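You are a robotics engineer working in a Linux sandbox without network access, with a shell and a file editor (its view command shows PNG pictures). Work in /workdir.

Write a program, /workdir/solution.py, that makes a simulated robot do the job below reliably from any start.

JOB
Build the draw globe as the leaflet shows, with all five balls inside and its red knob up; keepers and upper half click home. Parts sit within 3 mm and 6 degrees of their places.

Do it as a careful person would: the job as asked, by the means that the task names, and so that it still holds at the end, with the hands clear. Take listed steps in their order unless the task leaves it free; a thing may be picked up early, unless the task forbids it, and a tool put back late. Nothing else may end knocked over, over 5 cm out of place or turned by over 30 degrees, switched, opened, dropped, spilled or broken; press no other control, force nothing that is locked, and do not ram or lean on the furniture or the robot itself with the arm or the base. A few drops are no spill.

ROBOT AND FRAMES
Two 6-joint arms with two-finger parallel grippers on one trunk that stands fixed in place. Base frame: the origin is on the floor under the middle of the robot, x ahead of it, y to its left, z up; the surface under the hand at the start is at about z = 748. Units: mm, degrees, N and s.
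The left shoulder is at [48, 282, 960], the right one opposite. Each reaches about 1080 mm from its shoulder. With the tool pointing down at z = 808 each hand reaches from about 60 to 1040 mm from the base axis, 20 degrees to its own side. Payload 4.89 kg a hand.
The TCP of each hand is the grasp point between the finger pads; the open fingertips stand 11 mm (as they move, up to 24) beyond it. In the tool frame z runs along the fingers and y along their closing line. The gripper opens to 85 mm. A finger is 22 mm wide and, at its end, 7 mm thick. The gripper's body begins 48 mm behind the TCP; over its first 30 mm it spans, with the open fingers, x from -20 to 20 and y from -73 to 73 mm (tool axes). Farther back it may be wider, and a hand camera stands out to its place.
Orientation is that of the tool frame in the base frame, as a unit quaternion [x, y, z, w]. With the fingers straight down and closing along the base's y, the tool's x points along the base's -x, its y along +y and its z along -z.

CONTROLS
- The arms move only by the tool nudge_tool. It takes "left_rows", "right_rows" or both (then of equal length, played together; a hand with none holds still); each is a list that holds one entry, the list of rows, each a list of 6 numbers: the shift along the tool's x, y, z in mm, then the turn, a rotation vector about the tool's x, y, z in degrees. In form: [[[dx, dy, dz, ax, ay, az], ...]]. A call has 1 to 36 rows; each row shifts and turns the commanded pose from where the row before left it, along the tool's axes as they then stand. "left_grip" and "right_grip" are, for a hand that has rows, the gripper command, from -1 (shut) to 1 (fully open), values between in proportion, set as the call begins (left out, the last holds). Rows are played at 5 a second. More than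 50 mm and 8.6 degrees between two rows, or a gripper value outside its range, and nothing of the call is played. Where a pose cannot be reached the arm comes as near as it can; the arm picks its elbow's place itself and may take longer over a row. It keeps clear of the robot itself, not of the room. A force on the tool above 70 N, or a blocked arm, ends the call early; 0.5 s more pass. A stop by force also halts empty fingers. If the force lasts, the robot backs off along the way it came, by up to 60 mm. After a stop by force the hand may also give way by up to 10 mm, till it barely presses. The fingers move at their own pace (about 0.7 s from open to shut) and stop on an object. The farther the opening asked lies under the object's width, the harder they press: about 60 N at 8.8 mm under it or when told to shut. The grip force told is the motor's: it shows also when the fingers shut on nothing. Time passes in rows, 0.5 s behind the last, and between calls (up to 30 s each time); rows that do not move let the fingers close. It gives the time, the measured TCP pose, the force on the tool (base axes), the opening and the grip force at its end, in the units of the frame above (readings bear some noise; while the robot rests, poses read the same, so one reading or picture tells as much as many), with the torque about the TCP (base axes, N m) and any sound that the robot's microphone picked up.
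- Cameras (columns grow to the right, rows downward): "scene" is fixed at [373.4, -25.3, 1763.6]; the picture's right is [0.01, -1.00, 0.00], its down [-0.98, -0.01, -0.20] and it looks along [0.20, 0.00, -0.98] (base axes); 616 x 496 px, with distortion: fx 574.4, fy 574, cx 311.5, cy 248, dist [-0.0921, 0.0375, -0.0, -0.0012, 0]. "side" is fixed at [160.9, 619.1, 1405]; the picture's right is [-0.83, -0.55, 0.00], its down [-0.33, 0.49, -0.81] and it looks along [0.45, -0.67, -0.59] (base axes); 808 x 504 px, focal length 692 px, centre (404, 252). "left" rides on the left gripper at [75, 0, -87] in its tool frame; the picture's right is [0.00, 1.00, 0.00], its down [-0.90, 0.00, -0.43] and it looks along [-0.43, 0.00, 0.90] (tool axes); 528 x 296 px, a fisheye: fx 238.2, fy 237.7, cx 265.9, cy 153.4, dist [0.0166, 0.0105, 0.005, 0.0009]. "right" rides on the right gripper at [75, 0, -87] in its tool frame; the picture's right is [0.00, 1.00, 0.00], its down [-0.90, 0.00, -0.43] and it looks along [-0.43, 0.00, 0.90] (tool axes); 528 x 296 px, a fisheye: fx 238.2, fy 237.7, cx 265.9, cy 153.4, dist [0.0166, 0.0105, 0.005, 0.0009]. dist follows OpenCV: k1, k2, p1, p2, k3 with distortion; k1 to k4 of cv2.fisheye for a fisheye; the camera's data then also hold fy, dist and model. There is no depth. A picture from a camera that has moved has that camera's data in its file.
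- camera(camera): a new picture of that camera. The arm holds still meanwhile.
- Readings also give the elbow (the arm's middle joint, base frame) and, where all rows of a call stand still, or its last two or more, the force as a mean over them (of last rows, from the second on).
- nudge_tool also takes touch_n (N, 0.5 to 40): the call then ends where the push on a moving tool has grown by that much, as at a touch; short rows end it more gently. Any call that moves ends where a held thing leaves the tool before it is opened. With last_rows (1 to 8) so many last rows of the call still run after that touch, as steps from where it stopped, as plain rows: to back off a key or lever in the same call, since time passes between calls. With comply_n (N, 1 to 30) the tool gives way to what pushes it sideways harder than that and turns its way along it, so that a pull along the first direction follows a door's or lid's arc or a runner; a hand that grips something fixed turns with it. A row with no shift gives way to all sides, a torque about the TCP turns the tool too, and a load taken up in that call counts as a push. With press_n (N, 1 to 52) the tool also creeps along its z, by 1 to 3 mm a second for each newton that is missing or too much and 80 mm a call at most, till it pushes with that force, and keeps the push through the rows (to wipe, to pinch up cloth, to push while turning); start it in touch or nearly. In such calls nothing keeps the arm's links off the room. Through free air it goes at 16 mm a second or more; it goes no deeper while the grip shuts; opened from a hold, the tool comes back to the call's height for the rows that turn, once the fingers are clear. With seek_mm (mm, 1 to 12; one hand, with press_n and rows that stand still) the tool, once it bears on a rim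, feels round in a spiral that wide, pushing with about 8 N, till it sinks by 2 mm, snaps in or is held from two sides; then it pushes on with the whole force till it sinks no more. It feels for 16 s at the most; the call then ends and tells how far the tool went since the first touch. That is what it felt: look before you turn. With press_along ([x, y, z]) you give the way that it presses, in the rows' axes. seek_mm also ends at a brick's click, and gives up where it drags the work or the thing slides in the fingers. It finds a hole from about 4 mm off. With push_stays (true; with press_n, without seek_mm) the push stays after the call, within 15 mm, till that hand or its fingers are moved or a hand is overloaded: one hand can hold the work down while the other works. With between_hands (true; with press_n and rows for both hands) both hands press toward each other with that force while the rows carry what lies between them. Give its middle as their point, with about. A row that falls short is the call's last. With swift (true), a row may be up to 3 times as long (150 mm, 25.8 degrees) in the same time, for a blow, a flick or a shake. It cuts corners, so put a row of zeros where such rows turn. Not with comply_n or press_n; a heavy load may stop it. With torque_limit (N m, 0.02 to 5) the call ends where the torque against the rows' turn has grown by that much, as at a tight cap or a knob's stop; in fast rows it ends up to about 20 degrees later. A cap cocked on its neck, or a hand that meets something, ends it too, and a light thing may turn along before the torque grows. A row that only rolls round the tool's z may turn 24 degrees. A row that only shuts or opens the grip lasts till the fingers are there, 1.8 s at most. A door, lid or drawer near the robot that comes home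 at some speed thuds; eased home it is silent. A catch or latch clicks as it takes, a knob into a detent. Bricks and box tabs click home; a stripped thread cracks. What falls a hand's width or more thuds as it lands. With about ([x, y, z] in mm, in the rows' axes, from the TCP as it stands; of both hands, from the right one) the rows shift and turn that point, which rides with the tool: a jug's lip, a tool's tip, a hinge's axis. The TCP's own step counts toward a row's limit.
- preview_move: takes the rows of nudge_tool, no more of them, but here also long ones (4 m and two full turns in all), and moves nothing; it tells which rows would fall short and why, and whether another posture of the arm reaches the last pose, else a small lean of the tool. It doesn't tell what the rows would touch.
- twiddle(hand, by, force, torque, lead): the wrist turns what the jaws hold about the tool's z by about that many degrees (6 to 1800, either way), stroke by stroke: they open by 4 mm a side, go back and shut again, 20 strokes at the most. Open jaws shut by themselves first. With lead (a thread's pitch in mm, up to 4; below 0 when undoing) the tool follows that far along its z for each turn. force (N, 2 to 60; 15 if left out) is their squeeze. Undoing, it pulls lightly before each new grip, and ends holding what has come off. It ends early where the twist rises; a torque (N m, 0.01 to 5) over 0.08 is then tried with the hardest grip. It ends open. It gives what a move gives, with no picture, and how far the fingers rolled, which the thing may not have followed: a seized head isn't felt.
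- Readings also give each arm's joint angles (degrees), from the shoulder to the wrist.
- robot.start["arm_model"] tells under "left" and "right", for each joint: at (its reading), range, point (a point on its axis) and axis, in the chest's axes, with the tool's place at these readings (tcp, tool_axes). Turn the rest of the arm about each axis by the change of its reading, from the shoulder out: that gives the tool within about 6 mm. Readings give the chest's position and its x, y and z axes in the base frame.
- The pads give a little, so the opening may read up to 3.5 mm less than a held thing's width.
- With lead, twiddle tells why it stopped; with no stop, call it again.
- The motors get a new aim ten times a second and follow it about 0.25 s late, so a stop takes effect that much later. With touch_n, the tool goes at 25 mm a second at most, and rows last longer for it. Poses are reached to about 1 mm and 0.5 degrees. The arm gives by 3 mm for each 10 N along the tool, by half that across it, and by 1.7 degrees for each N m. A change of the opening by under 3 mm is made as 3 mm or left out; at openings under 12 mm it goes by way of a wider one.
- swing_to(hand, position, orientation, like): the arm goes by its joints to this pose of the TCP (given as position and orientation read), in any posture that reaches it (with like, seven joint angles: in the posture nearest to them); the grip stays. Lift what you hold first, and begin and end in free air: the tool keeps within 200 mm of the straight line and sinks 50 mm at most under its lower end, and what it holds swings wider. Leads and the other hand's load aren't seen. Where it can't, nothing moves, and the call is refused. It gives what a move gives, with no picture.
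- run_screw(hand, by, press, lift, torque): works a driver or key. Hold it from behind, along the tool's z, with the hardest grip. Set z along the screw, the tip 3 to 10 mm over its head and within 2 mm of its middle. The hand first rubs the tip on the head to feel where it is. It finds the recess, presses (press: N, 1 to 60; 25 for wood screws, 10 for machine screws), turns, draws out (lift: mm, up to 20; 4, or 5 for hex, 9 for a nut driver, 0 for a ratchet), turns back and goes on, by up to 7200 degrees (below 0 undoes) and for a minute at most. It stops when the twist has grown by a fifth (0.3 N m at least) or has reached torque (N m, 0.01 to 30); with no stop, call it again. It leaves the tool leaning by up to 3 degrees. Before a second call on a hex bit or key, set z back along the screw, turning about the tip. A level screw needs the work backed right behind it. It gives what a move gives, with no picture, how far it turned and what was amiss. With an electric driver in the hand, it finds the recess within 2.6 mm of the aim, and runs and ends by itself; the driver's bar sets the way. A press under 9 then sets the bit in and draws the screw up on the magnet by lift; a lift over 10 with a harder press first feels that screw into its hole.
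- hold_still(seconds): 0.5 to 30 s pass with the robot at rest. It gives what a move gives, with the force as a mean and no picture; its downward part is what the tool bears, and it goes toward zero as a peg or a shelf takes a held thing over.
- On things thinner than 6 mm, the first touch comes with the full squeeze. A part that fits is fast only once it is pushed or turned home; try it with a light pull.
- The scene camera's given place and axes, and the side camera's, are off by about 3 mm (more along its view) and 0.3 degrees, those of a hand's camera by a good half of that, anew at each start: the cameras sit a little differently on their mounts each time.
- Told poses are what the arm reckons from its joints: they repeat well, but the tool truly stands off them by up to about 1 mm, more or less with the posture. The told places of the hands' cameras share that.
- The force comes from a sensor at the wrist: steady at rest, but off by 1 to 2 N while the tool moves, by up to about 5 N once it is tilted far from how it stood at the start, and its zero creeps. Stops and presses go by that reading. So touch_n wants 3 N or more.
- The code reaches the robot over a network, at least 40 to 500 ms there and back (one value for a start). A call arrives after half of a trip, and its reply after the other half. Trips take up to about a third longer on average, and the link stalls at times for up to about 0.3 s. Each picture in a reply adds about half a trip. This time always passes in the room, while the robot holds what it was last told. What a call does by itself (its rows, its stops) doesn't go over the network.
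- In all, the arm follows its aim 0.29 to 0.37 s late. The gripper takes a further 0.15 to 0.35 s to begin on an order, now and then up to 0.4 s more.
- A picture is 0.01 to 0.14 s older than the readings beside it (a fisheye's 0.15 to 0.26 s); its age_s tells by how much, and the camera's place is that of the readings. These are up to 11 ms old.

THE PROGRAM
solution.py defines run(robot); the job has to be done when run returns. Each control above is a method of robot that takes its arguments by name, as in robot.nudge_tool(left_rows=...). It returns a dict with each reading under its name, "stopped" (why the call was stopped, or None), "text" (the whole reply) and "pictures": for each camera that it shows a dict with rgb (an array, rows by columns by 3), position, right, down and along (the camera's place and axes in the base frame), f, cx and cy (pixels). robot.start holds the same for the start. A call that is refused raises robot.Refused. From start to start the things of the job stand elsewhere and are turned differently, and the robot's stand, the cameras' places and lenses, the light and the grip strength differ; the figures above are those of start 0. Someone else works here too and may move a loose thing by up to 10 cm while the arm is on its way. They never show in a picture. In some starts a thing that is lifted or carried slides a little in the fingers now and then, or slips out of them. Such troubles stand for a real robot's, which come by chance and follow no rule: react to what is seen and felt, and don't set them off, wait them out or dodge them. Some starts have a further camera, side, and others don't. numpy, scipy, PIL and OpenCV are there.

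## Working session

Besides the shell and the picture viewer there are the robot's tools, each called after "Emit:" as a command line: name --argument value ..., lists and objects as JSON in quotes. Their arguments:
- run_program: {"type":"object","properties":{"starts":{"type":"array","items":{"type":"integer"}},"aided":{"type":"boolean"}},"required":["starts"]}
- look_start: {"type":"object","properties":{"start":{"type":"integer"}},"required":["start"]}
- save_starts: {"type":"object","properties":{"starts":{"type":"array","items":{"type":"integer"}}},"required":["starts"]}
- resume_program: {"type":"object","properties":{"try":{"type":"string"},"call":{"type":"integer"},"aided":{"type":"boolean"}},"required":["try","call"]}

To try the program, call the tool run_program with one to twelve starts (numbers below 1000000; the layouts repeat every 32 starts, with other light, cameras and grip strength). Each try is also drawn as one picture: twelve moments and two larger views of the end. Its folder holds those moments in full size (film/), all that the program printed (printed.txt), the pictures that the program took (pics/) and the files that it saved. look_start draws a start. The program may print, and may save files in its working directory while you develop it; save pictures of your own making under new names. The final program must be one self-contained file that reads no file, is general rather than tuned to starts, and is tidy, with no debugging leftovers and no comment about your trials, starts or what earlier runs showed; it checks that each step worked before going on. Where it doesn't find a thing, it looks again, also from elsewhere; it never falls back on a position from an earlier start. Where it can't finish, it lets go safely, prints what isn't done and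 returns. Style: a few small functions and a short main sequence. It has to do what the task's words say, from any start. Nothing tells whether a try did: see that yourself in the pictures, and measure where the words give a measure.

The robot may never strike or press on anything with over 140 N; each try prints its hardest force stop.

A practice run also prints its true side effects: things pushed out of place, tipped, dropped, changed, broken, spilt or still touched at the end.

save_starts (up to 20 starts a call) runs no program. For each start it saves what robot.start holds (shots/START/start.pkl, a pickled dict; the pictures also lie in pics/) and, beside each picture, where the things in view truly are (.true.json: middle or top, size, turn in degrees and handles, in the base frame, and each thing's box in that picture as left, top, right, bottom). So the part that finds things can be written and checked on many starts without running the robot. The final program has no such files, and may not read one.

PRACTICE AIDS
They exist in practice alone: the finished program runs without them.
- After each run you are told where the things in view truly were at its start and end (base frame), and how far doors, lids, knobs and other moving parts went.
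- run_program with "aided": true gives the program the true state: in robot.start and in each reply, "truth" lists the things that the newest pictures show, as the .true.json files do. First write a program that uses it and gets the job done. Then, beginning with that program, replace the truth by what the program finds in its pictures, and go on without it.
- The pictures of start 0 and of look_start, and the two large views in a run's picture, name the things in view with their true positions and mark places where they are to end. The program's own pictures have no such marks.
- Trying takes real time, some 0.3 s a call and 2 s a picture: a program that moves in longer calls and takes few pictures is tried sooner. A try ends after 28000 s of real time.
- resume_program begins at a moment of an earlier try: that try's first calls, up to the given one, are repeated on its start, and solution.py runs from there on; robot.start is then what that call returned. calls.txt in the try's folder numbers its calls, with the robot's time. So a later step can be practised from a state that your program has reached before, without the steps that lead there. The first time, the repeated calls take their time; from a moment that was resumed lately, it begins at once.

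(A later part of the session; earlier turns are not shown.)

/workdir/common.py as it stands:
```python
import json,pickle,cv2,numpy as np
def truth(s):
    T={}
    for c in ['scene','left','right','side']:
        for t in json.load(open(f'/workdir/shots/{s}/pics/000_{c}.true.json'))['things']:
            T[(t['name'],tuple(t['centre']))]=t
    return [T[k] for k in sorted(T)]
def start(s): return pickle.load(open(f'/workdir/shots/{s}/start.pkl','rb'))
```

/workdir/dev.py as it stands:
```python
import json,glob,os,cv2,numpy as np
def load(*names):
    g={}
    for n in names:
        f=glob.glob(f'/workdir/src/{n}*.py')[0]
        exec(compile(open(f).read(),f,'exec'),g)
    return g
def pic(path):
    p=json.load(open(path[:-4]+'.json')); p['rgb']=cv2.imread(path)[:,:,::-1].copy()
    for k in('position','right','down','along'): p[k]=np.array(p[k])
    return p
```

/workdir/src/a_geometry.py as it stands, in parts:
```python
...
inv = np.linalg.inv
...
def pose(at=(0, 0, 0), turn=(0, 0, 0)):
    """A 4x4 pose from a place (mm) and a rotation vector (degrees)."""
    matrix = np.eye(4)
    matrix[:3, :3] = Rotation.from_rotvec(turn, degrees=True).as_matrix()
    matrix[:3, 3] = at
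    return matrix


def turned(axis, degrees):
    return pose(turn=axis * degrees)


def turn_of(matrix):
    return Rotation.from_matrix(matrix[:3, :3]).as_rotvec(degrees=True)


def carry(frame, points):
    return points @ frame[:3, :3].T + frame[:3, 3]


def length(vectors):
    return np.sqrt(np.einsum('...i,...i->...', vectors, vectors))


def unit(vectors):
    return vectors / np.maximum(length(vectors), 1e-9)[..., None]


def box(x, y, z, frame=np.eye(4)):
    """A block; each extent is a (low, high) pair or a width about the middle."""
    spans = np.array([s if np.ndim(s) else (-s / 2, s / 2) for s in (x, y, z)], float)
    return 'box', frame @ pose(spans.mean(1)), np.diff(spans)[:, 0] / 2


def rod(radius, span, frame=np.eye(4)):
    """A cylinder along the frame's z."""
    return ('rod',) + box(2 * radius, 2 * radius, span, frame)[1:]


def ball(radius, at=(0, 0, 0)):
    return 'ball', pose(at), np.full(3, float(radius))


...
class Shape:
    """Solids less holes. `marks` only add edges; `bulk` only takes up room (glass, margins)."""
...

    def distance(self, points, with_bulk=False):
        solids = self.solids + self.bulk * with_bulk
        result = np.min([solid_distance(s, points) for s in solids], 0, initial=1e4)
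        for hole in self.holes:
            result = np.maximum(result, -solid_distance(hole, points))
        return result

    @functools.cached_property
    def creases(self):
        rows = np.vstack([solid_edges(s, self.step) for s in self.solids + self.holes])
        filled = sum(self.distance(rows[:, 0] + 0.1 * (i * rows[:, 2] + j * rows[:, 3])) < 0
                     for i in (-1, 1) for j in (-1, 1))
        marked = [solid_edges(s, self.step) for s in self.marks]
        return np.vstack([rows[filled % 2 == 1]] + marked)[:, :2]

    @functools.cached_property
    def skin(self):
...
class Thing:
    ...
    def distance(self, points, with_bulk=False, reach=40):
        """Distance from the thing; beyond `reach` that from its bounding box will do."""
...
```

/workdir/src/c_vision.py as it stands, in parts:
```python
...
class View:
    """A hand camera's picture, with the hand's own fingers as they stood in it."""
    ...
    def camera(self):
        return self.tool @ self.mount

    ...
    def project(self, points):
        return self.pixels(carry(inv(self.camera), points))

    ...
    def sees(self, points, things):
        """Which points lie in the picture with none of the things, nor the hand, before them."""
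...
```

View /workdir/v/a.jpg

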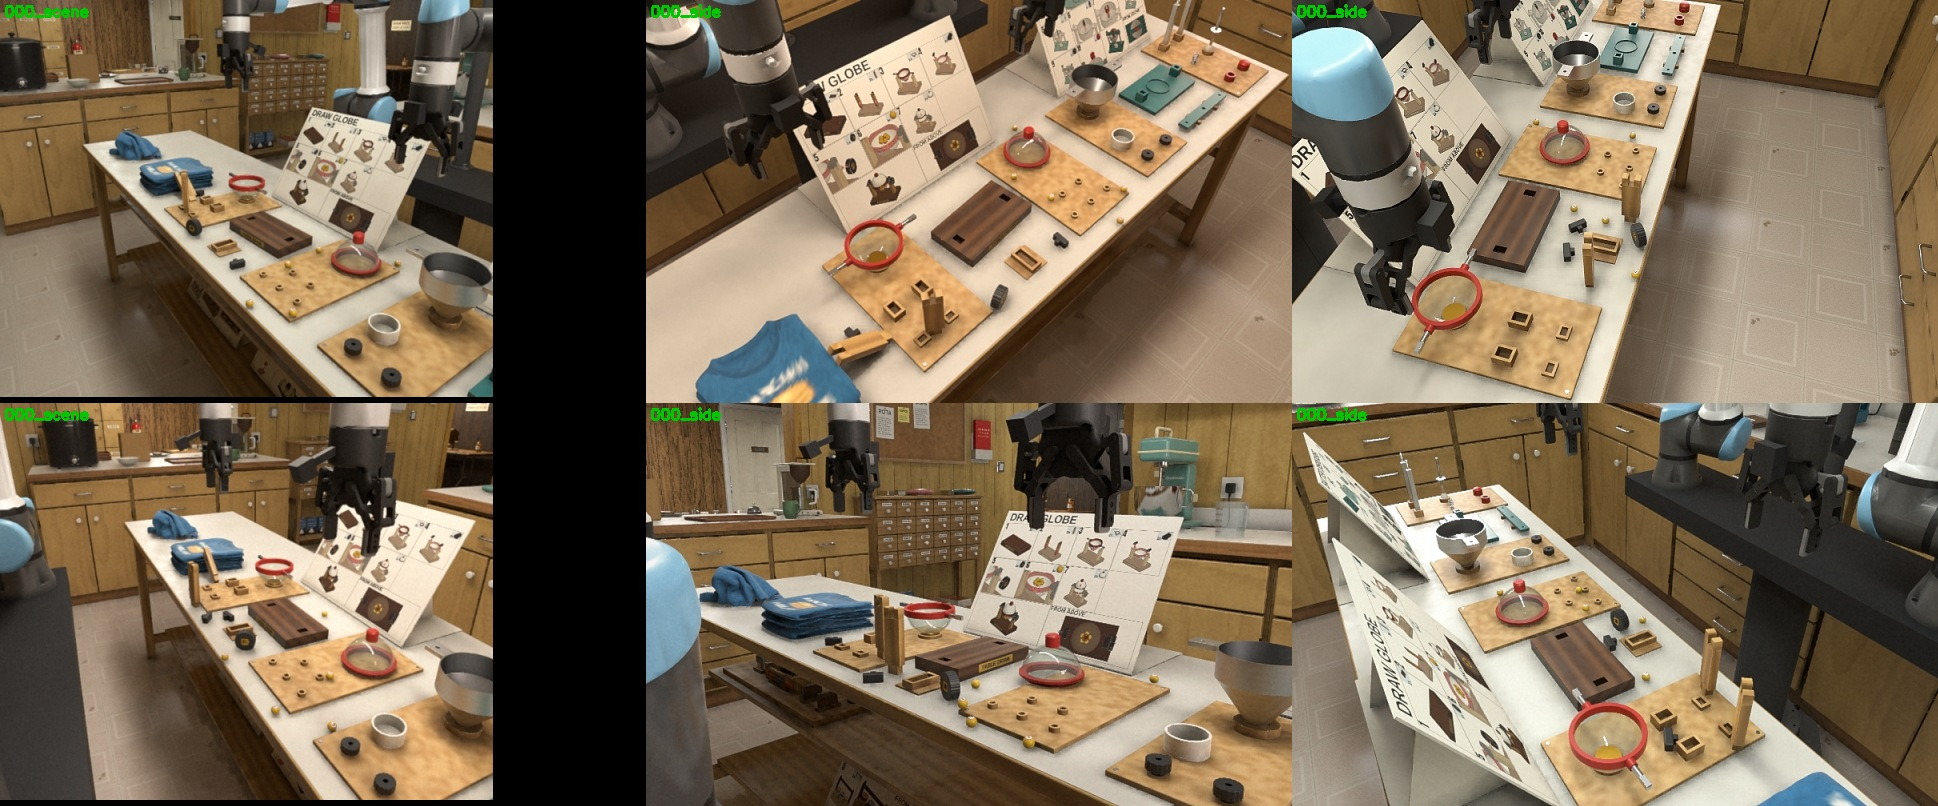

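```bash
cd /workdir; cat > src/b_models.py <<'E'


# ------------------------------------------------------------------ the hand

CAMERA_MOUNT = pose((75, 0, -87), -25.5 * Y) @ turned(Z, 90)
ALONG_X = turned(Y, 90)
DOWN = turned(Y, 180)


def fingertip(gap):
    """How far the fingertips stand beyond the TCP at this opening."""
    return np.sqrt(57.5 ** 2 - (gap / 2 - 5.5) ** 2) - 33


def finger_solids(gap):
    """The two pads, and the links behind them."""
    tip, pad = fingertip(gap), gap / 2
    sides = np.eye(4), turned(Z, 180)
    pads = [box(22, (pad, pad + 7.5), (tip - 37.5, tip), side) for side in sides]
    links = [box(width, (pad + inner, pad + outer), (tip - back, tip - front), side) for side in sides
             for width, inner, outer, back, front in
             [(15, 7, 13, 37.5, 14), (28, 2, 24, 48, 36), (40, 0, 31, 85, 44)]]
    return pads, links


PALM = [rod(38, (-150, -63)), box(40, 60, (-70, -48))]
CAMERA_BODY = [box(44, 36, (-40, 3), CAMERA_MOUNT), box((30, 80), 24, (-125, -100))]


@functools.cache
def gripper_shape(gap):
    pads, links = finger_solids(gap)
    return Shape(pads + links + PALM)


@functools.cache
def gripper_points(gap):
    """Points on the hand, each with the extra room that it wants: rows of x, y, z, room."""
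    pads, links = finger_solids(gap)
    rows = []
    for solids, step, room in (pads, 3.5, 0), (links, 8, 2), (PALM + CAMERA_BODY, 14, 8):
        points = Shape(solids).surface(step)
        rows.append(np.c_[points, np.full(len(points), room)])
    return np.vstack(rows)


# ------------------------------------------------------------------ the bench and the kit

def socket(x, y, size, foot, top):
    """The four walls of a holder."""
    (long, wide), at, wall = size, pose((x, y, 0)), 4.3
    return [wall_box for side in (at, at @ turned(Z, 180)) for wall_box in
            (box((long / 2 - wall, long / 2), wide, (foot, top), side),
             box(long - 2 * wall, (wide / 2 - wall, wide / 2), (foot, top), side))]


BENCH = Shape(
    [box((-165, 135), (125, 290), (0, 8)), box((-165, 135), (-295, -125), (0, 8)),
     box((-160, -100), 60, (0, 4)), *socket(-130, 0, (55, 27), 4, 16),
     *socket(-45, 190, (33, 25), 8, 26), *socket(-45, 255, (33, 25), 8, 26),
     *socket(-120, 190, (20, 24.5), 8, 16), *socket(-120, 255, (20, 24.5), 8, 16)],
    bulk=[rod(22, (8, 15), pose((65, 208, 0)))]
    + [rod(8, (8, 16), pose((x, y, 0))) for x, y in
       [(-125, -155), (-125, -210), (-125, -265), (-70, -183), (-70, -237)]],
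    step=6)
TABLE = Shape([box((-207, 600), 2400, (-60, 0))])
LEAFLET = Shape([box((0, 200), (-1000, 265), (0, 308), pose((150, 0, 0), 30 * Y))])
SHIRTS = Shape([box((-142, 66), (366, 600), (0, 62))])
OTHER_KIT = Shape([box((-165, 135), (-1000, -360), (0, 8)), rod(27, (8, 35), pose((-60, -410, 0))),
                   box((-145, -115), (-500, -395), (8, 26)), rod(25, (8, 60), pose((65, -445, 0))),
                   rod(55, (45, 114), pose((65, -445, 0))), box((48, 82), (-540, -350), (105, 115))])

BASE = Shape([box(190, 110, (0, 24))],
             [box((x - 7.6, x + 7.6), 23.4, (6, 24)) for x in (-73, 73)], step=4)
UPRIGHT = Shape([box(14, 34, (18, 117.5)), box(14, 22, (0, 18))], [box(14, 10, (99, 117.5))])
KEEPER = Shape([box(15.6, 33.6, 12), box(13.4, 9, (-14.3, -6))], step=2)
WHEEL = Shape([rod(21.6, 15.6, ALONG_X)], marks=[box(15.6, 15.6, 15.6)], step=2)
BALL = Shape([ball(7.5)])
LOWER_HALF = Shape(
    [rod(54, 13.6), rod(6.8, 129, ALONG_X), rod(4, 166, ALONG_X),
     box((82.5, 100), 8, 8), box((-100, -82.5), 8, 8)],
    [rod(47, 13.6), ball(47), box(110, 110, (6.8, 60))],
    marks=[rod(19, (-44.6, -44.5))], bulk=[ball(50), rod(18, (-56, -47))])
UPPER_HALF = Shape([rod(54, (7, 12)), rod(46, (0, 7)), rod(12, (55, 73))],
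                   [rod(43, (0, 12)), box(110, 110, (-60, 0))], bulk=[ball(50, (0, 0, 7))])
E
python3 - <<'E'
s=open('/workdir/src/a_geometry.py').read()
s=s.replace('''    @functools.cached_property
    def creases(self):''','''    def surface(self, step):
        """Points all over the outside, about `step` apart."""
        points = []
        for kind, frame, half in self.solids + self.bulk:
            grid = itertools.product(*[np.linspace(-1, 1, max(2, round(2 * h / step) + 1)) for h in half])
            cube = np.array([p for p in grid if np.abs(p).max() == 1])
            rounded = slice({'box': 0, 'rod': 2, 'ball': 3}[kind])
            cube[:, rounded] = unit(cube[:, rounded]) * np.abs(cube[:, rounded]).max(1, keepdims=True, initial=0)
            points.append(carry(frame, cube * half))
        points = np.vstack(points)
        return points[np.abs(self.distance(points, True)) < 0.05]

    @functools.cached_property
    def creases(self):''')
open('/workdir/src/a_geometry.py','w').write(s)
E
cat > src/e_arm.py <<'E'


# ------------------------------------------------------------------ the arms

def blend(start, goal, spin, step):
    """Poses on the straight way to `goal`, going round by `spin` degrees about the tool's z."""
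    swing = turn_of(inv(start) @ goal @ turned(Z, -spin))
    shift = goal[:3, 3] - start[:3, 3]
    count = int(max(length(shift) / step, (length(swing) + abs(spin)) / 7.5)) + 1
    return [pose(t * shift) @ start @ pose(turn=t * swing) @ turned(Z, t * spin)
            for t in np.arange(1, count + 1) / count]


class Arm:
    """One arm: where it can reach, what room it takes up, and its calls to the robot."""

    def __init__(self, robot, name):
        self.robot, self.name = robot, name
        self.side = 1 if name == 'left' else -1
        self.mount, self.load, self.hold = CAMERA_MOUNT, None, None
        self.reading, self.bias = robot.start, np.zeros(3)
        self.note(robot.start['pictures'][name])

        model = robot.start['arm_model'][name]
        points, sideways = np.array(model['point']), np.array(model['axis'][1])
        in_plane = points - np.outer(points @ sideways, sideways)
        self.shoulder = points[0] + robot.start['chest position']
        self.offsets = (points[[3, 4, 5]] - points[0]) @ sideways
        self.upper_arm, self.forearm = length(in_plane[3] - in_plane[1]), length(in_plane[4] - in_plane[3])
        self.wrist = length(points[6, :2] - points[5, :2])
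        self.hand = points[5, 2] - model['tcp'][2]

    @property
    def gap(self):
        return self.reading[f'{self.name}_finger_gap']

    @property
    def force(self):
        return np.array(self.reading[f'{self.name}_contact_force'])

    @property
    def tool(self):
        turn = Rotation.from_quat(self.reading[f'{self.name}_orientation']).as_rotvec(degrees=True)
        return pose(self.reading[f'{self.name}_position'] + self.bias, turn)

    def note(self, picture):
        """A picture's place also tells by how much the pose readings are off."""
        view = View(picture, self.mount, self.gap)
        self.bias = self.bias + view.tool[:3, 3] - self.tool[:3, 3]
        return view

    def look(self):
        return self.note(self.robot.camera(camera=self.name)['pictures'][self.name])

    def posture(self, tools):
        """For tool poses: reachable or not, the last joint's angle, and the joints' places."""
        axis, centre = tools[:, :3, 2], tools[:, :3, 3] - self.hand * tools[:, :3, 2]
        out = centre - self.shoulder
        radius = np.maximum(length(out[:, :2]), 140)
        heading = np.arctan2(out[:, 1], out[:, 0]) - np.arcsin(self.offsets[2] / radius)
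        ahead = np.outer(np.cos(heading), X) + np.outer(np.sin(heading), Y)
        sideways = np.cross(Z, ahead)
        link = np.cross(axis, sideways)
        slant, link = length(link), unit(link)
        twist = np.degrees(np.arctan2((np.cross(link, -tools[:, :3, 0]) * axis).sum(1),
                                      (link * -tools[:, :3, 0]).sum(1)))
        wrist = centre - self.wrist * link
        reach = wrist - self.offsets[2] * sideways - self.shoulder
        span = length(reach)
        along = (self.upper_arm ** 2 - self.forearm ** 2 + span ** 2) / (2 * span)
        rise = np.sqrt((self.upper_arm ** 2 - along ** 2).clip(0))
        elbow = self.shoulder + along[:, None] * unit(reach) + rise[:, None] * np.cross(unit(reach), sideways)
        reachable = ((span < 0.975 * (self.upper_arm + self.forearm)) & (span > 240) & (radius > 260)
                     & (np.abs(twist) < 168) & (slant > 0.3) & ((link * ahead).sum(1) > -0.2))
        chain = [elbow + self.offsets[0] * sideways, self.shoulder + reach + self.offsets[1] * sideways,
                 wrist, centre, centre + 100 * axis]
        return reachable, twist, np.stack(chain, 1)

    def clearance(self, tools, things, gap=None, load=None):
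        """The least room around arm, hand and load at each tool pose; -100 where out of reach."""
        tools = np.reshape(tools, (-1, 4, 4))
        reachable, _, chain = self.posture(tools)
        shares = np.linspace(0, 1, 5)[:, None, None, None]
        links = chain[:, :-1] * shares + chain[:, 1:] * (1 - shares)
        room = (distance(things, links, True) - 75).min((0, 2))
        points = gripper_points(round(self.gap if gap is None else gap))
        if load is not None:
            points = np.vstack([points, np.c_[load, np.zeros(len(load))]])
        for i in np.array_split(np.flatnonzero(reachable), 1 + len(tools) // 60):
            placed = points[:, :3] @ tools[i, :3, :3].transpose(0, 2, 1) + tools[i, None, :3, 3]
            room[i] = np.minimum(room[i], (distance(things, placed, True) - points[:, 3]).min(1))
        return np.where(reachable, room, -100)

    def way(self, start, goal, step):
        twists = self.posture(np.array([start, goal]))[1]
        return blend(start, goal, twists[1] - twists[0], step)

    def play(self, tools, settle=2, gap=None, **options):
        """Runs through the poses; tells whether it got through without being stopped."""
        steps = [inv(a) @ b for a, b in zip([self.tool, *tools], tools)]
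        rows = [[*map(float, step[:3, 3]), *map(float, turn_of(step))] for step in steps] + [[0.0] * 6] * settle
        if gap is not None:
            options[f'{self.name}_grip'] = float(np.clip(gap / 42.5 - 1, -1, 1))
        for first in range(0, len(rows), 36):
            self.reading = self.robot.nudge_tool(**{f'{self.name}_rows': [rows[first:first + 36]]}, **options)
            if self.reading['stopped']:
                break
        if self.load:
            self.load.pose = self.tool @ self.hold
        return not self.reading['stopped']

    def move(self, goal, step=30, **options):
        return self.play(self.way(self.tool, goal, step), **options)

    def shift(self, offset, step=15, **options):
        return self.move(pose(offset) @ self.tool, step, **options)

    def set_gap(self, gap):
        self.play([], settle=1, gap=gap)

    def route(self, goal, things, overhead):
        """A way to `goal` clear of the things: straight if short, else up, across and down."""
        start = self.tool
        load = carry(self.hold, self.load.shape.surface(8)) if self.load else None
        wanted = min(12, 0.8 * self.clearance([start, goal], things, load=load).min())
        far = length(goal[:3, 3] - start[:3, 3]) > 130
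        best = -np.inf, None
        for height in [0, *np.arange(max(start[2, 3], goal[2, 3]), 1200, 25)]:
            corners = [start, *[pose(Z * max(0, height - end[2, 3])) @ end for end in (start, goal)], goal]
            up, across, down = [self.way(a, b, 40) for a, b in zip(corners, corners[1:])]
            room = min(self.clearance(blend(corners[0], corners[1], 0, 10) + blend(corners[2], corners[3], 0, 10),
                                      things, load=load).min() - wanted,
                       self.clearance([corners[1], *self.way(corners[1], corners[2], 12)],
                                      things + [overhead] * far, load=load).min() - (12 if far else wanted))
            if room > best[0]:
                best = room, up + up[-1:] + across + across[-1:] + down if height else across
            if room >= 0:
                break
        return best[1]
E
python3 - <<'E'
from dev import *; from common import start
globals().update(load('a_','b_','c_','e_'))
import time
class R: pass
r=R(); r.start=start(0)
for n in('left','right'):
    a=Arm(r,n); print(a.offsets,a.upper_arm,a.forearm,a.wrist,a.hand,a.bias)
    print(*a.posture(a.tool[None]),r.start[n+'_elbow'],r.start[n+'_joint angles'])
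print(len(gripper_points(30)),[len(s.surface(8)) for s in(UPRIGHT,KEEPER,WHEEL,BALL,LOWER_HALF,UPPER_HALF)])
B=pose((640,30,740)); W=[Thing(s,B) for s in(BENCH,TABLE,LEAFLET,SHIRTS,OTHER_KIT)]
t=time.time(); w=a.route(pose((500,0,800))@turned(Z,100)@DOWN,W,Thing(Shape([box(3000,3000,(-60,140))]),B)); print(time.time()-t,len(w),a.posture(np.array(w))[1].round())
E
```

```text
[  -7.01045   -7.02285 -133.98437] 425.01811148783963 392.0843912300556 99.96204279625344 242.10000000000002 [-0.13100471  1.04357893 -0.3221194 ]
[ True] [-4.79173533] [[[ 169.50568183  403.77703715 1370.48147069]
  [ 554.26194457  371.51159768 1302.2778806 ]
  [ 543.65632792  244.99381847 1302.2778806 ]
  [ 643.26899529  236.64357893 1302.2778806 ]
  [ 643.26899529  236.64357893 1202.2778806 ]]] [170.1, 404.2, 1370.1] [4.9, 15.1, 0.0, 84.8, 99.9, 90.0, 4.9]
[  7.02914   7.03052 134.05456] 425.0201768725074 392.04248494021124 100.01444895613832 242.0 [0.9072727  0.1788324  0.71213902]
[ True] [0.96563297] [[[ 113.07033104 -412.07367192 1381.76532793]
  [ 502.24772255 -405.5126793  1334.91213902]
  [ 500.10702744 -278.5066788  1334.91213902]
  [ 600.1072727  -276.8211676  1334.91213902]
  [ 600.1072727  -276.8211676  1234.91213902]]] [111.9, -412.0, 1382.1] [1.0, 7.1, 0.0, 89.9, 97.0, 90.0, 1.0]
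1003 [196, 54, 92, 26, 666, 898]Traceback (most recent call last):
  File "<stdin>", line 11, in <module>
  File "/workdir/src/e_arm.py", line 134, in route
    things + [overhead] * far, load=load).min() - (12 if far else wanted))
             ~~~~~~~~~~~^~~~~
TypeError: can't multiply sequence by non-int of type 'numpy.bool'
```

```bash
cd /workdir; sed -i 's/far = length(goal\[:3, 3\] - start\[:3, 3\]) > 130/far = bool(length(goal[:3, 3] - start[:3, 3]) > 130)/' src/e_arm.py
cat >> common.py <<'E'
def bench_truth(s):
    T=truth(s); lo=[t for t in T if t['name']=='lower globe half'][0]
    fix={15:(640,80,0),18:(590,-20,0),30:(690,30,0)}
    if s%32 in fix: return fix[s%32]
    x,y=lo['centre'][:2]
    return (x-65,y-208,0) if lo['yaw']<0 else (x+65,y+208,180)
E
python3 - <<'E'
from dev import *; from common import *
globals().update(load('a_','b_','c_','e_'))
from collections import defaultdict
S=defaultdict(list)
def white(rgb):
    px=rgb[:190:3,40:-40:3].reshape(-1,3)+1; px=px[px.min(1)/px.max(1)>0.7]; b=px.sum(1)
    return np.median(px[b>=np.percentile(b,50)],0)
Ws=[]
for s in range(32):
    st=start(s); T=truth(s); bx,by,ba=bench_truth(s); B=pose((bx,by,740),ba*Z)
    for h in('left','right'):
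        v=View(st['pictures'][h],CAMERA_MOUNT,85); w=white(v.rgb); Ws.append(w)
        def add(n,P):
            P=np.array(P,float); m=v.sees(P,[])&(unit(v.camera[:3,3]-P)[:,2]>0.7); uv=v.project(P[m])
            for u in uv: S[n].append(v.rgb[int(round(u[1])),int(round(u[0]))]/w)
        for t in T:
            c=np.array(t['centre']); n=t['name']; F=pose(c,t['yaw']*Z)
            if n=='number ball': add(n,c+np.array([[4,0,-2],[-4,0,-2],[0,4,-2],[0,-4,-2]]))
            if n=='axle keeper': add(n,[c])
            if n=='hand wheel' and t['tilt']==0: add(n,[c+[0,0,15]])
            if n=='forked upright' and t['tilt']<2: add(n,[c+[0,0,z] for z in(-30,-10,10,30)])
            if n=='draw globe base': add(n,carry(F,np.array([[x,y,12] for x in(-50,0,50) for y in(-40,-20,0,20,40)])))
            if n=='lower globe half': add(n,carry(F,np.array([[50.5*np.cos(a),50.5*np.sin(a),28] for a in range(12)]))); add('disc',[c+[0,0,-20]])
            if n=='upper globe half': add(n,carry(F,np.array([[51*np.cos(a),51*np.sin(a),-27] for a in range(12)]))); add('knob',[c+[0,0,30]])
        add('tray',carry(B,np.array([[x,y,8] for x in(-150,-85,-10) for y in(-140,-280,140,220)])))
print(np.percentile(Ws,[0,10,50,90,100],0).round())
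for n,l in S.items():
    l=np.array(l)+.03; f=np.c_[np.log(l[:,0]/l[:,1]),np.log(l[:,1]/l[:,2]),l.max(1)]
    print(f'{n:18}',len(l),*[np.percentile(f[:,i],[3,20,50,80,97]).round(2) for i in range(3)])
E
```

```text
[[178. 175. 162.]
 [205. 198. 188.]
 [224. 222. 212.]
 [251. 246. 241.]
 [256. 256. 255.]]
axle keeper        73 [-0.03 -0.02 -0.01  0.01  0.03] [-0.06 -0.04 -0.03 -0.01  0.04] [0.23 0.33 0.4  0.5  0.55]
draw globe base    738 [0.11 0.16 0.21 0.25 0.28] [0.03 0.08 0.13 0.17 0.22] [0.48 0.54 0.61 0.66 0.73]
forked upright     233 [0.13 0.16 0.22 0.27 0.3 ] [0.18 0.24 0.35 0.44 0.51] [0.48 0.58 0.67 0.81 1.02]
hand wheel         39 [-0.03 -0.02 -0.01 -0.    0.01] [-0.05 -0.04 -0.03 -0.02 -0.01] [0.34 0.38 0.42 0.47 0.53]
lower globe half   360 [0.48 0.66 0.84 0.95 1.08] [0.01 0.06 0.11 0.17 0.26] [0.7  0.85 0.92 0.97 1.02]
disc               32 [-0.02  0.21  0.25  0.28  0.36] [0.11 0.95 0.99 1.01 1.07] [0.64 0.72 0.81 0.98 1.2 ]
number ball        730 [0.03 0.08 0.12 0.17 0.21] [0.06 0.16 0.32 0.57 0.86] [0.68 0.81 0.94 1.03 1.11]
tray               417 [0.04 0.14 0.17 0.19 0.3 ] [0.14 0.24 0.27 0.29 0.37] [0.73 0.93 1.   1.05 1.1 ]
upper globe half   389 [0.19 0.29 0.46 0.62 0.77] [0.01 0.04 0.1  0.18 0.24] [0.74 0.8  0.85 0.89 0.95]
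knob               29 [0.54 0.78 0.89 0.98 1.06] [-0.01  0.02  0.04  0.06  0.09] [0.92 1.   1.02 1.04 1.06]
```

```bash
cd /workdir; ls; wc -l src/*
```

```text
common.py
crop.py
dev.py
meas.py
mont.py
pics
runs
shots
solution.py
src
start0
v
  169 src/a_geometry.py
   85 src/b_models.py
  113 src/c_vision.py
  139 src/e_arm.py
  506 total
```

```bash
cd /workdir; cat src/a_geometry.py src/b_models.py
```

```text
"""Builds the draw globe: finds each part with the hand cameras, plans a grasp and fits it."""
import functools
import itertools

import cv2
import numpy as np
from scipy import ndimage
from scipy.spatial.transform import Rotation

X, Y, Z = np.eye(3)
inv = np.linalg.inv


# ------------------------------------------------------------------ poses and solids

def pose(at=(0, 0, 0), turn=(0, 0, 0)):
    """A 4x4 pose from a place (mm) and a rotation vector (degrees)."""
    matrix = np.eye(4)
    matrix[:3, :3] = Rotation.from_rotvec(turn, degrees=True).as_matrix()
    matrix[:3, 3] = at
    return matrix


def turned(axis, degrees):
    return pose(turn=axis * degrees)


def turn_of(matrix):
    return Rotation.from_matrix(matrix[:3, :3]).as_rotvec(degrees=True)


def carry(frame, points):
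    return points @ frame[:3, :3].T + frame[:3, 3]


def length(vectors):
    return np.sqrt(np.einsum('...i,...i->...', vectors, vectors))


def unit(vectors):
    return vectors / np.maximum(length(vectors), 1e-9)[..., None]


def box(x, y, z, frame=np.eye(4)):
    """A block; each extent is a (low, high) pair or a width about the middle."""
    spans = np.array([s if np.ndim(s) else (-s / 2, s / 2) for s in (x, y, z)], float)
    return 'box', frame @ pose(spans.mean(1)), np.diff(spans)[:, 0] / 2


def rod(radius, span, frame=np.eye(4)):
    """A cylinder along the frame's z."""
    return ('rod',) + box(2 * radius, 2 * radius, span, frame)[1:]


def ball(radius, at=(0, 0, 0)):
    return 'ball', pose(at), np.full(3, float(radius))


def solid_distance(solid, points):
    kind, frame, half = solid
    local = (points - frame[:3, 3]) @ frame[:3, :3]
    if kind == 'ball':
        return length(local) - half[0]
    if kind == 'rod':
        local[..., 0] = local[..., 1] = length(local[..., :2])
    over = np.abs(local) - half
    inside = np.minimum(np.maximum(np.maximum(over[..., 0], over[..., 1]), over[..., 2]), 0)
    return length(np.maximum(over[..., kind == 'rod':], 0)) + inside


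def solid_edges(solid, step):
    """Points on a solid's edges: rows of place, tangent and the two faces' normals."""
    kind, frame, half = solid
    rows = []
    if kind == 'box':
        for (t, a, b), i, j in itertools.product([(X, Y, Z), (Y, Z, X), (Z, X, Y)], (-1, 1), (-1, 1)):
            count = max(2, round(2 * half @ t / step))
            rows += [[(t * ((2 * k + 1) / count - 1) + i * a + j * b) * half, t, i * a, j * b]
                     for k in range(count)]
    if kind == 'rod':
        for angle, i in itertools.product(np.arange(0, 2 * np.pi, step / half[0]), (-1, 1)):
            out = X * np.cos(angle) + Y * np.sin(angle)
            rows.append([(out + i * Z) * half, np.cross(Z, out), out, i * Z])
    rows = np.reshape(rows, (-1, 4, 3)) @ frame[:3, :3].T
    rows[:, 0] += frame[:3, 3]
    return rows


def solid_skin(solid, step):
    """Points on a solid's curved faces: rows of place and normal."""
    kind, frame, half = solid
    rows = np.zeros((0, 2, 3))
    if kind == 'rod':
        count = max(2, round(2 * half[2] / step))
        angle, height = np.meshgrid(np.arange(36) * np.pi / 18, (2 * np.arange(count) + 1) / count - 1)
        out = np.stack([np.cos(angle), np.sin(angle), 0 * angle], -1).reshape(-1, 3)
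        rows = np.stack([(out + height.reshape(-1, 1) * Z) * half, out], 1)
    if kind == 'ball':
        height = np.linspace(-1, 1, 400)
        angle, across = np.arange(400) * 2.39996, np.sqrt(1 - height ** 2)
        out = np.stack([across * np.cos(angle), across * np.sin(angle), height], 1)
        rows = np.stack([out * half, out], 1)
    rows = rows @ frame[:3, :3].T
    rows[:, 0] += frame[:3, 3]
    return rows


class Shape:
    """Solids less holes. `marks` only add edges; `bulk` only takes up room (glass, margins)."""

    def __init__(self, solids, holes=(), marks=(), bulk=(), step=3.0):
        self.solids, self.holes, self.bulk = list(solids), list(holes), list(bulk)
        self.marks, self.step = list(marks), step
        corners = np.array(list(itertools.product((-1, 1), repeat=3)))
        corners = np.vstack([carry(frame, corners * half) for _, frame, half in self.solids + self.bulk])
        self.bounds = box(*zip(corners.min(0), corners.max(0)))

    def distance(self, points, with_bulk=False):
        solids = self.solids + self.bulk * with_bulk
        result = np.min([solid_distance(s, points) for s in solids], 0, initial=1e4)
        for hole in self.holes:
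            result = np.maximum(result, -solid_distance(hole, points))
        return result

    def surface(self, step):
        """Points all over the outside, about `step` apart."""
        points = []
        for kind, frame, half in self.solids + self.bulk:
            grid = itertools.product(*[np.linspace(-1, 1, max(2, round(2 * h / step) + 1)) for h in half])
            cube = np.array([p for p in grid if np.abs(p).max() == 1])
            rounded = slice({'box': 0, 'rod': 2, 'ball': 3}[kind])
            cube[:, rounded] = unit(cube[:, rounded]) * np.abs(cube[:, rounded]).max(1, keepdims=True, initial=0)
            points.append(carry(frame, cube * half))
        points = np.vstack(points)
        return points[np.abs(self.distance(points, True)) < 0.05]

    def creases(self):
        rows = np.vstack([solid_edges(s, self.step) for s in self.solids + self.holes])
        filled = sum(self.distance(rows[:, 0] + 0.1 * (i * rows[:, 2] + j * rows[:, 3])) < 0
                     for i in (-1, 1) for j in (-1, 1))
        marked = [solid_edges(s, self.step) for s in self.marks]
        return np.vstack([rows[filled % 2 == 1]] + marked)[:, :2]

    def skin(self):
        rows = np.vstack([solid_skin(s, self.step) for s in self.solids])
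        return rows[np.abs(self.distance(rows[:, 0])) < 0.05]


class Thing:
    def __init__(self, shape, where):
        self.shape, self.pose = shape, where

    def distance(self, points, with_bulk=False, reach=40):
        """Distance from the thing; beyond `reach` that from its bounding box will do."""
        local = carry(inv(self.pose), points)
        result = solid_distance(self.shape.bounds, local)
        near = result < reach
        if near.any():
            result[near] = self.shape.distance(local[near], with_bulk)
        return result


def distance(things, points, with_bulk=False):
    result = np.full(points.shape[:-1], 1e4)
    for thing in things:
        result = np.minimum(result, thing.distance(points, with_bulk))
    return result


# ------------------------------------------------------------------ the hand

CAMERA_MOUNT = pose((75, 0, -87), -25.5 * Y) @ turned(Z, 90)
ALONG_X = turned(Y, 90)
DOWN = turned(Y, 180)


def fingertip(gap):
    """How far the fingertips stand beyond the TCP at this opening."""
    return np.sqrt(57.5 ** 2 - (gap / 2 - 5.5) ** 2) - 33


def finger_solids(gap):
    """The two pads, and the links behind them."""
    tip, pad = fingertip(gap), gap / 2
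    sides = np.eye(4), turned(Z, 180)
    pads = [box(22, (pad, pad + 7.5), (tip - 37.5, tip), side) for side in sides]
    links = [box(width, (pad + inner, pad + outer), (tip - back, tip - front), side) for side in sides
             for width, inner, outer, back, front in
             [(15, 7, 13, 37.5, 14), (28, 2, 24, 48, 36), (40, 0, 31, 85, 44)]]
    return pads, links


PALM = [rod(38, (-150, -63)), box(40, 60, (-70, -48))]
CAMERA_BODY = [box(44, 36, (-40, 3), CAMERA_MOUNT), box((30, 80), 24, (-125, -100))]


@functools.cache
def gripper_shape(gap):
    pads, links = finger_solids(gap)
    return Shape(pads + links + PALM)


@functools.cache
def gripper_points(gap):
    """Points on the hand, each with the extra room that it wants: rows of x, y, z, room."""
    pads, links = finger_solids(gap)
    rows = []
    for solids, step, room in (pads, 3.5, 0), (links, 8, 2), (PALM + CAMERA_BODY, 14, 8):
        points = Shape(solids).surface(step)
        rows.append(np.c_[points, np.full(len(points), room)])
    return np.vstack(rows)


# ------------------------------------------------------------------ the bench and the kit

def socket(x, y, size, foot, top):
    """The four walls of a holder."""
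    (long, wide), at, wall = size, pose((x, y, 0)), 4.3
    return [wall_box for side in (at, at @ turned(Z, 180)) for wall_box in
            (box((long / 2 - wall, long / 2), wide, (foot, top), side),
             box(long - 2 * wall, (wide / 2 - wall, wide / 2), (foot, top), side))]


BENCH = Shape(
    [box((-165, 135), (125, 290), (0, 8)), box((-165, 135), (-295, -125), (0, 8)),
     box((-160, -100), 60, (0, 4)), *socket(-130, 0, (55, 27), 4, 16),
     *socket(-45, 190, (33, 25), 8, 26), *socket(-45, 255, (33, 25), 8, 26),
     *socket(-120, 190, (20, 24.5), 8, 16), *socket(-120, 255, (20, 24.5), 8, 16)],
    bulk=[rod(22, (8, 15), pose((65, 208, 0)))]
    + [rod(8, (8, 16), pose((x, y, 0))) for x, y in
       [(-125, -155), (-125, -210), (-125, -265), (-70, -183), (-70, -237)]],
    step=6)
TABLE = Shape([box((-207, 600), 2400, (-60, 0))])
LEAFLET = Shape([box((0, 200), (-1000, 265), (0, 308), pose((150, 0, 0), 30 * Y))])
SHIRTS = Shape([box((-142, 66), (366, 600), (0, 62))])
OTHER_KIT = Shape([box((-165, 135), (-1000, -360), (0, 8)), rod(27, (8, 35), pose((-60, -410, 0))),
                   box((-145, -115), (-500, -395), (8, 26)), rod(25, (8, 60), pose((65, -445, 0))),
                   rod(55, (45, 114), pose((65, -445, 0))), box((48, 82), (-540, -350), (105, 115))])

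BASE = Shape([box(190, 110, (0, 24))],
             [box((x - 7.6, x + 7.6), 23.4, (6, 24)) for x in (-73, 73)], step=4)
UPRIGHT = Shape([box(14, 34, (18, 117.5)), box(14, 22, (0, 18))], [box(14, 10, (99, 117.5))])
KEEPER = Shape([box(15.6, 33.6, 12), box(13.4, 9, (-14.3, -6))], step=2)
WHEEL = Shape([rod(21.6, 15.6, ALONG_X)], marks=[box(15.6, 15.6, 15.6)], step=2)
BALL = Shape([ball(7.5)])
LOWER_HALF = Shape(
    [rod(54, 13.6), rod(6.8, 129, ALONG_X), rod(4, 166, ALONG_X),
     box((82.5, 100), 8, 8), box((-100, -82.5), 8, 8)],
    [rod(47, 13.6), ball(47), box(110, 110, (6.8, 60))],
    marks=[rod(19, (-44.6, -44.5))], bulk=[ball(50), rod(18, (-56, -47))])
UPPER_HALF = Shape([rod(54, (7, 12)), rod(46, (0, 7)), rod(12, (55, 73))],
                   [rod(43, (0, 12)), box(110, 110, (-60, 0))], bulk=[ball(50, (0, 0, 7))])
```

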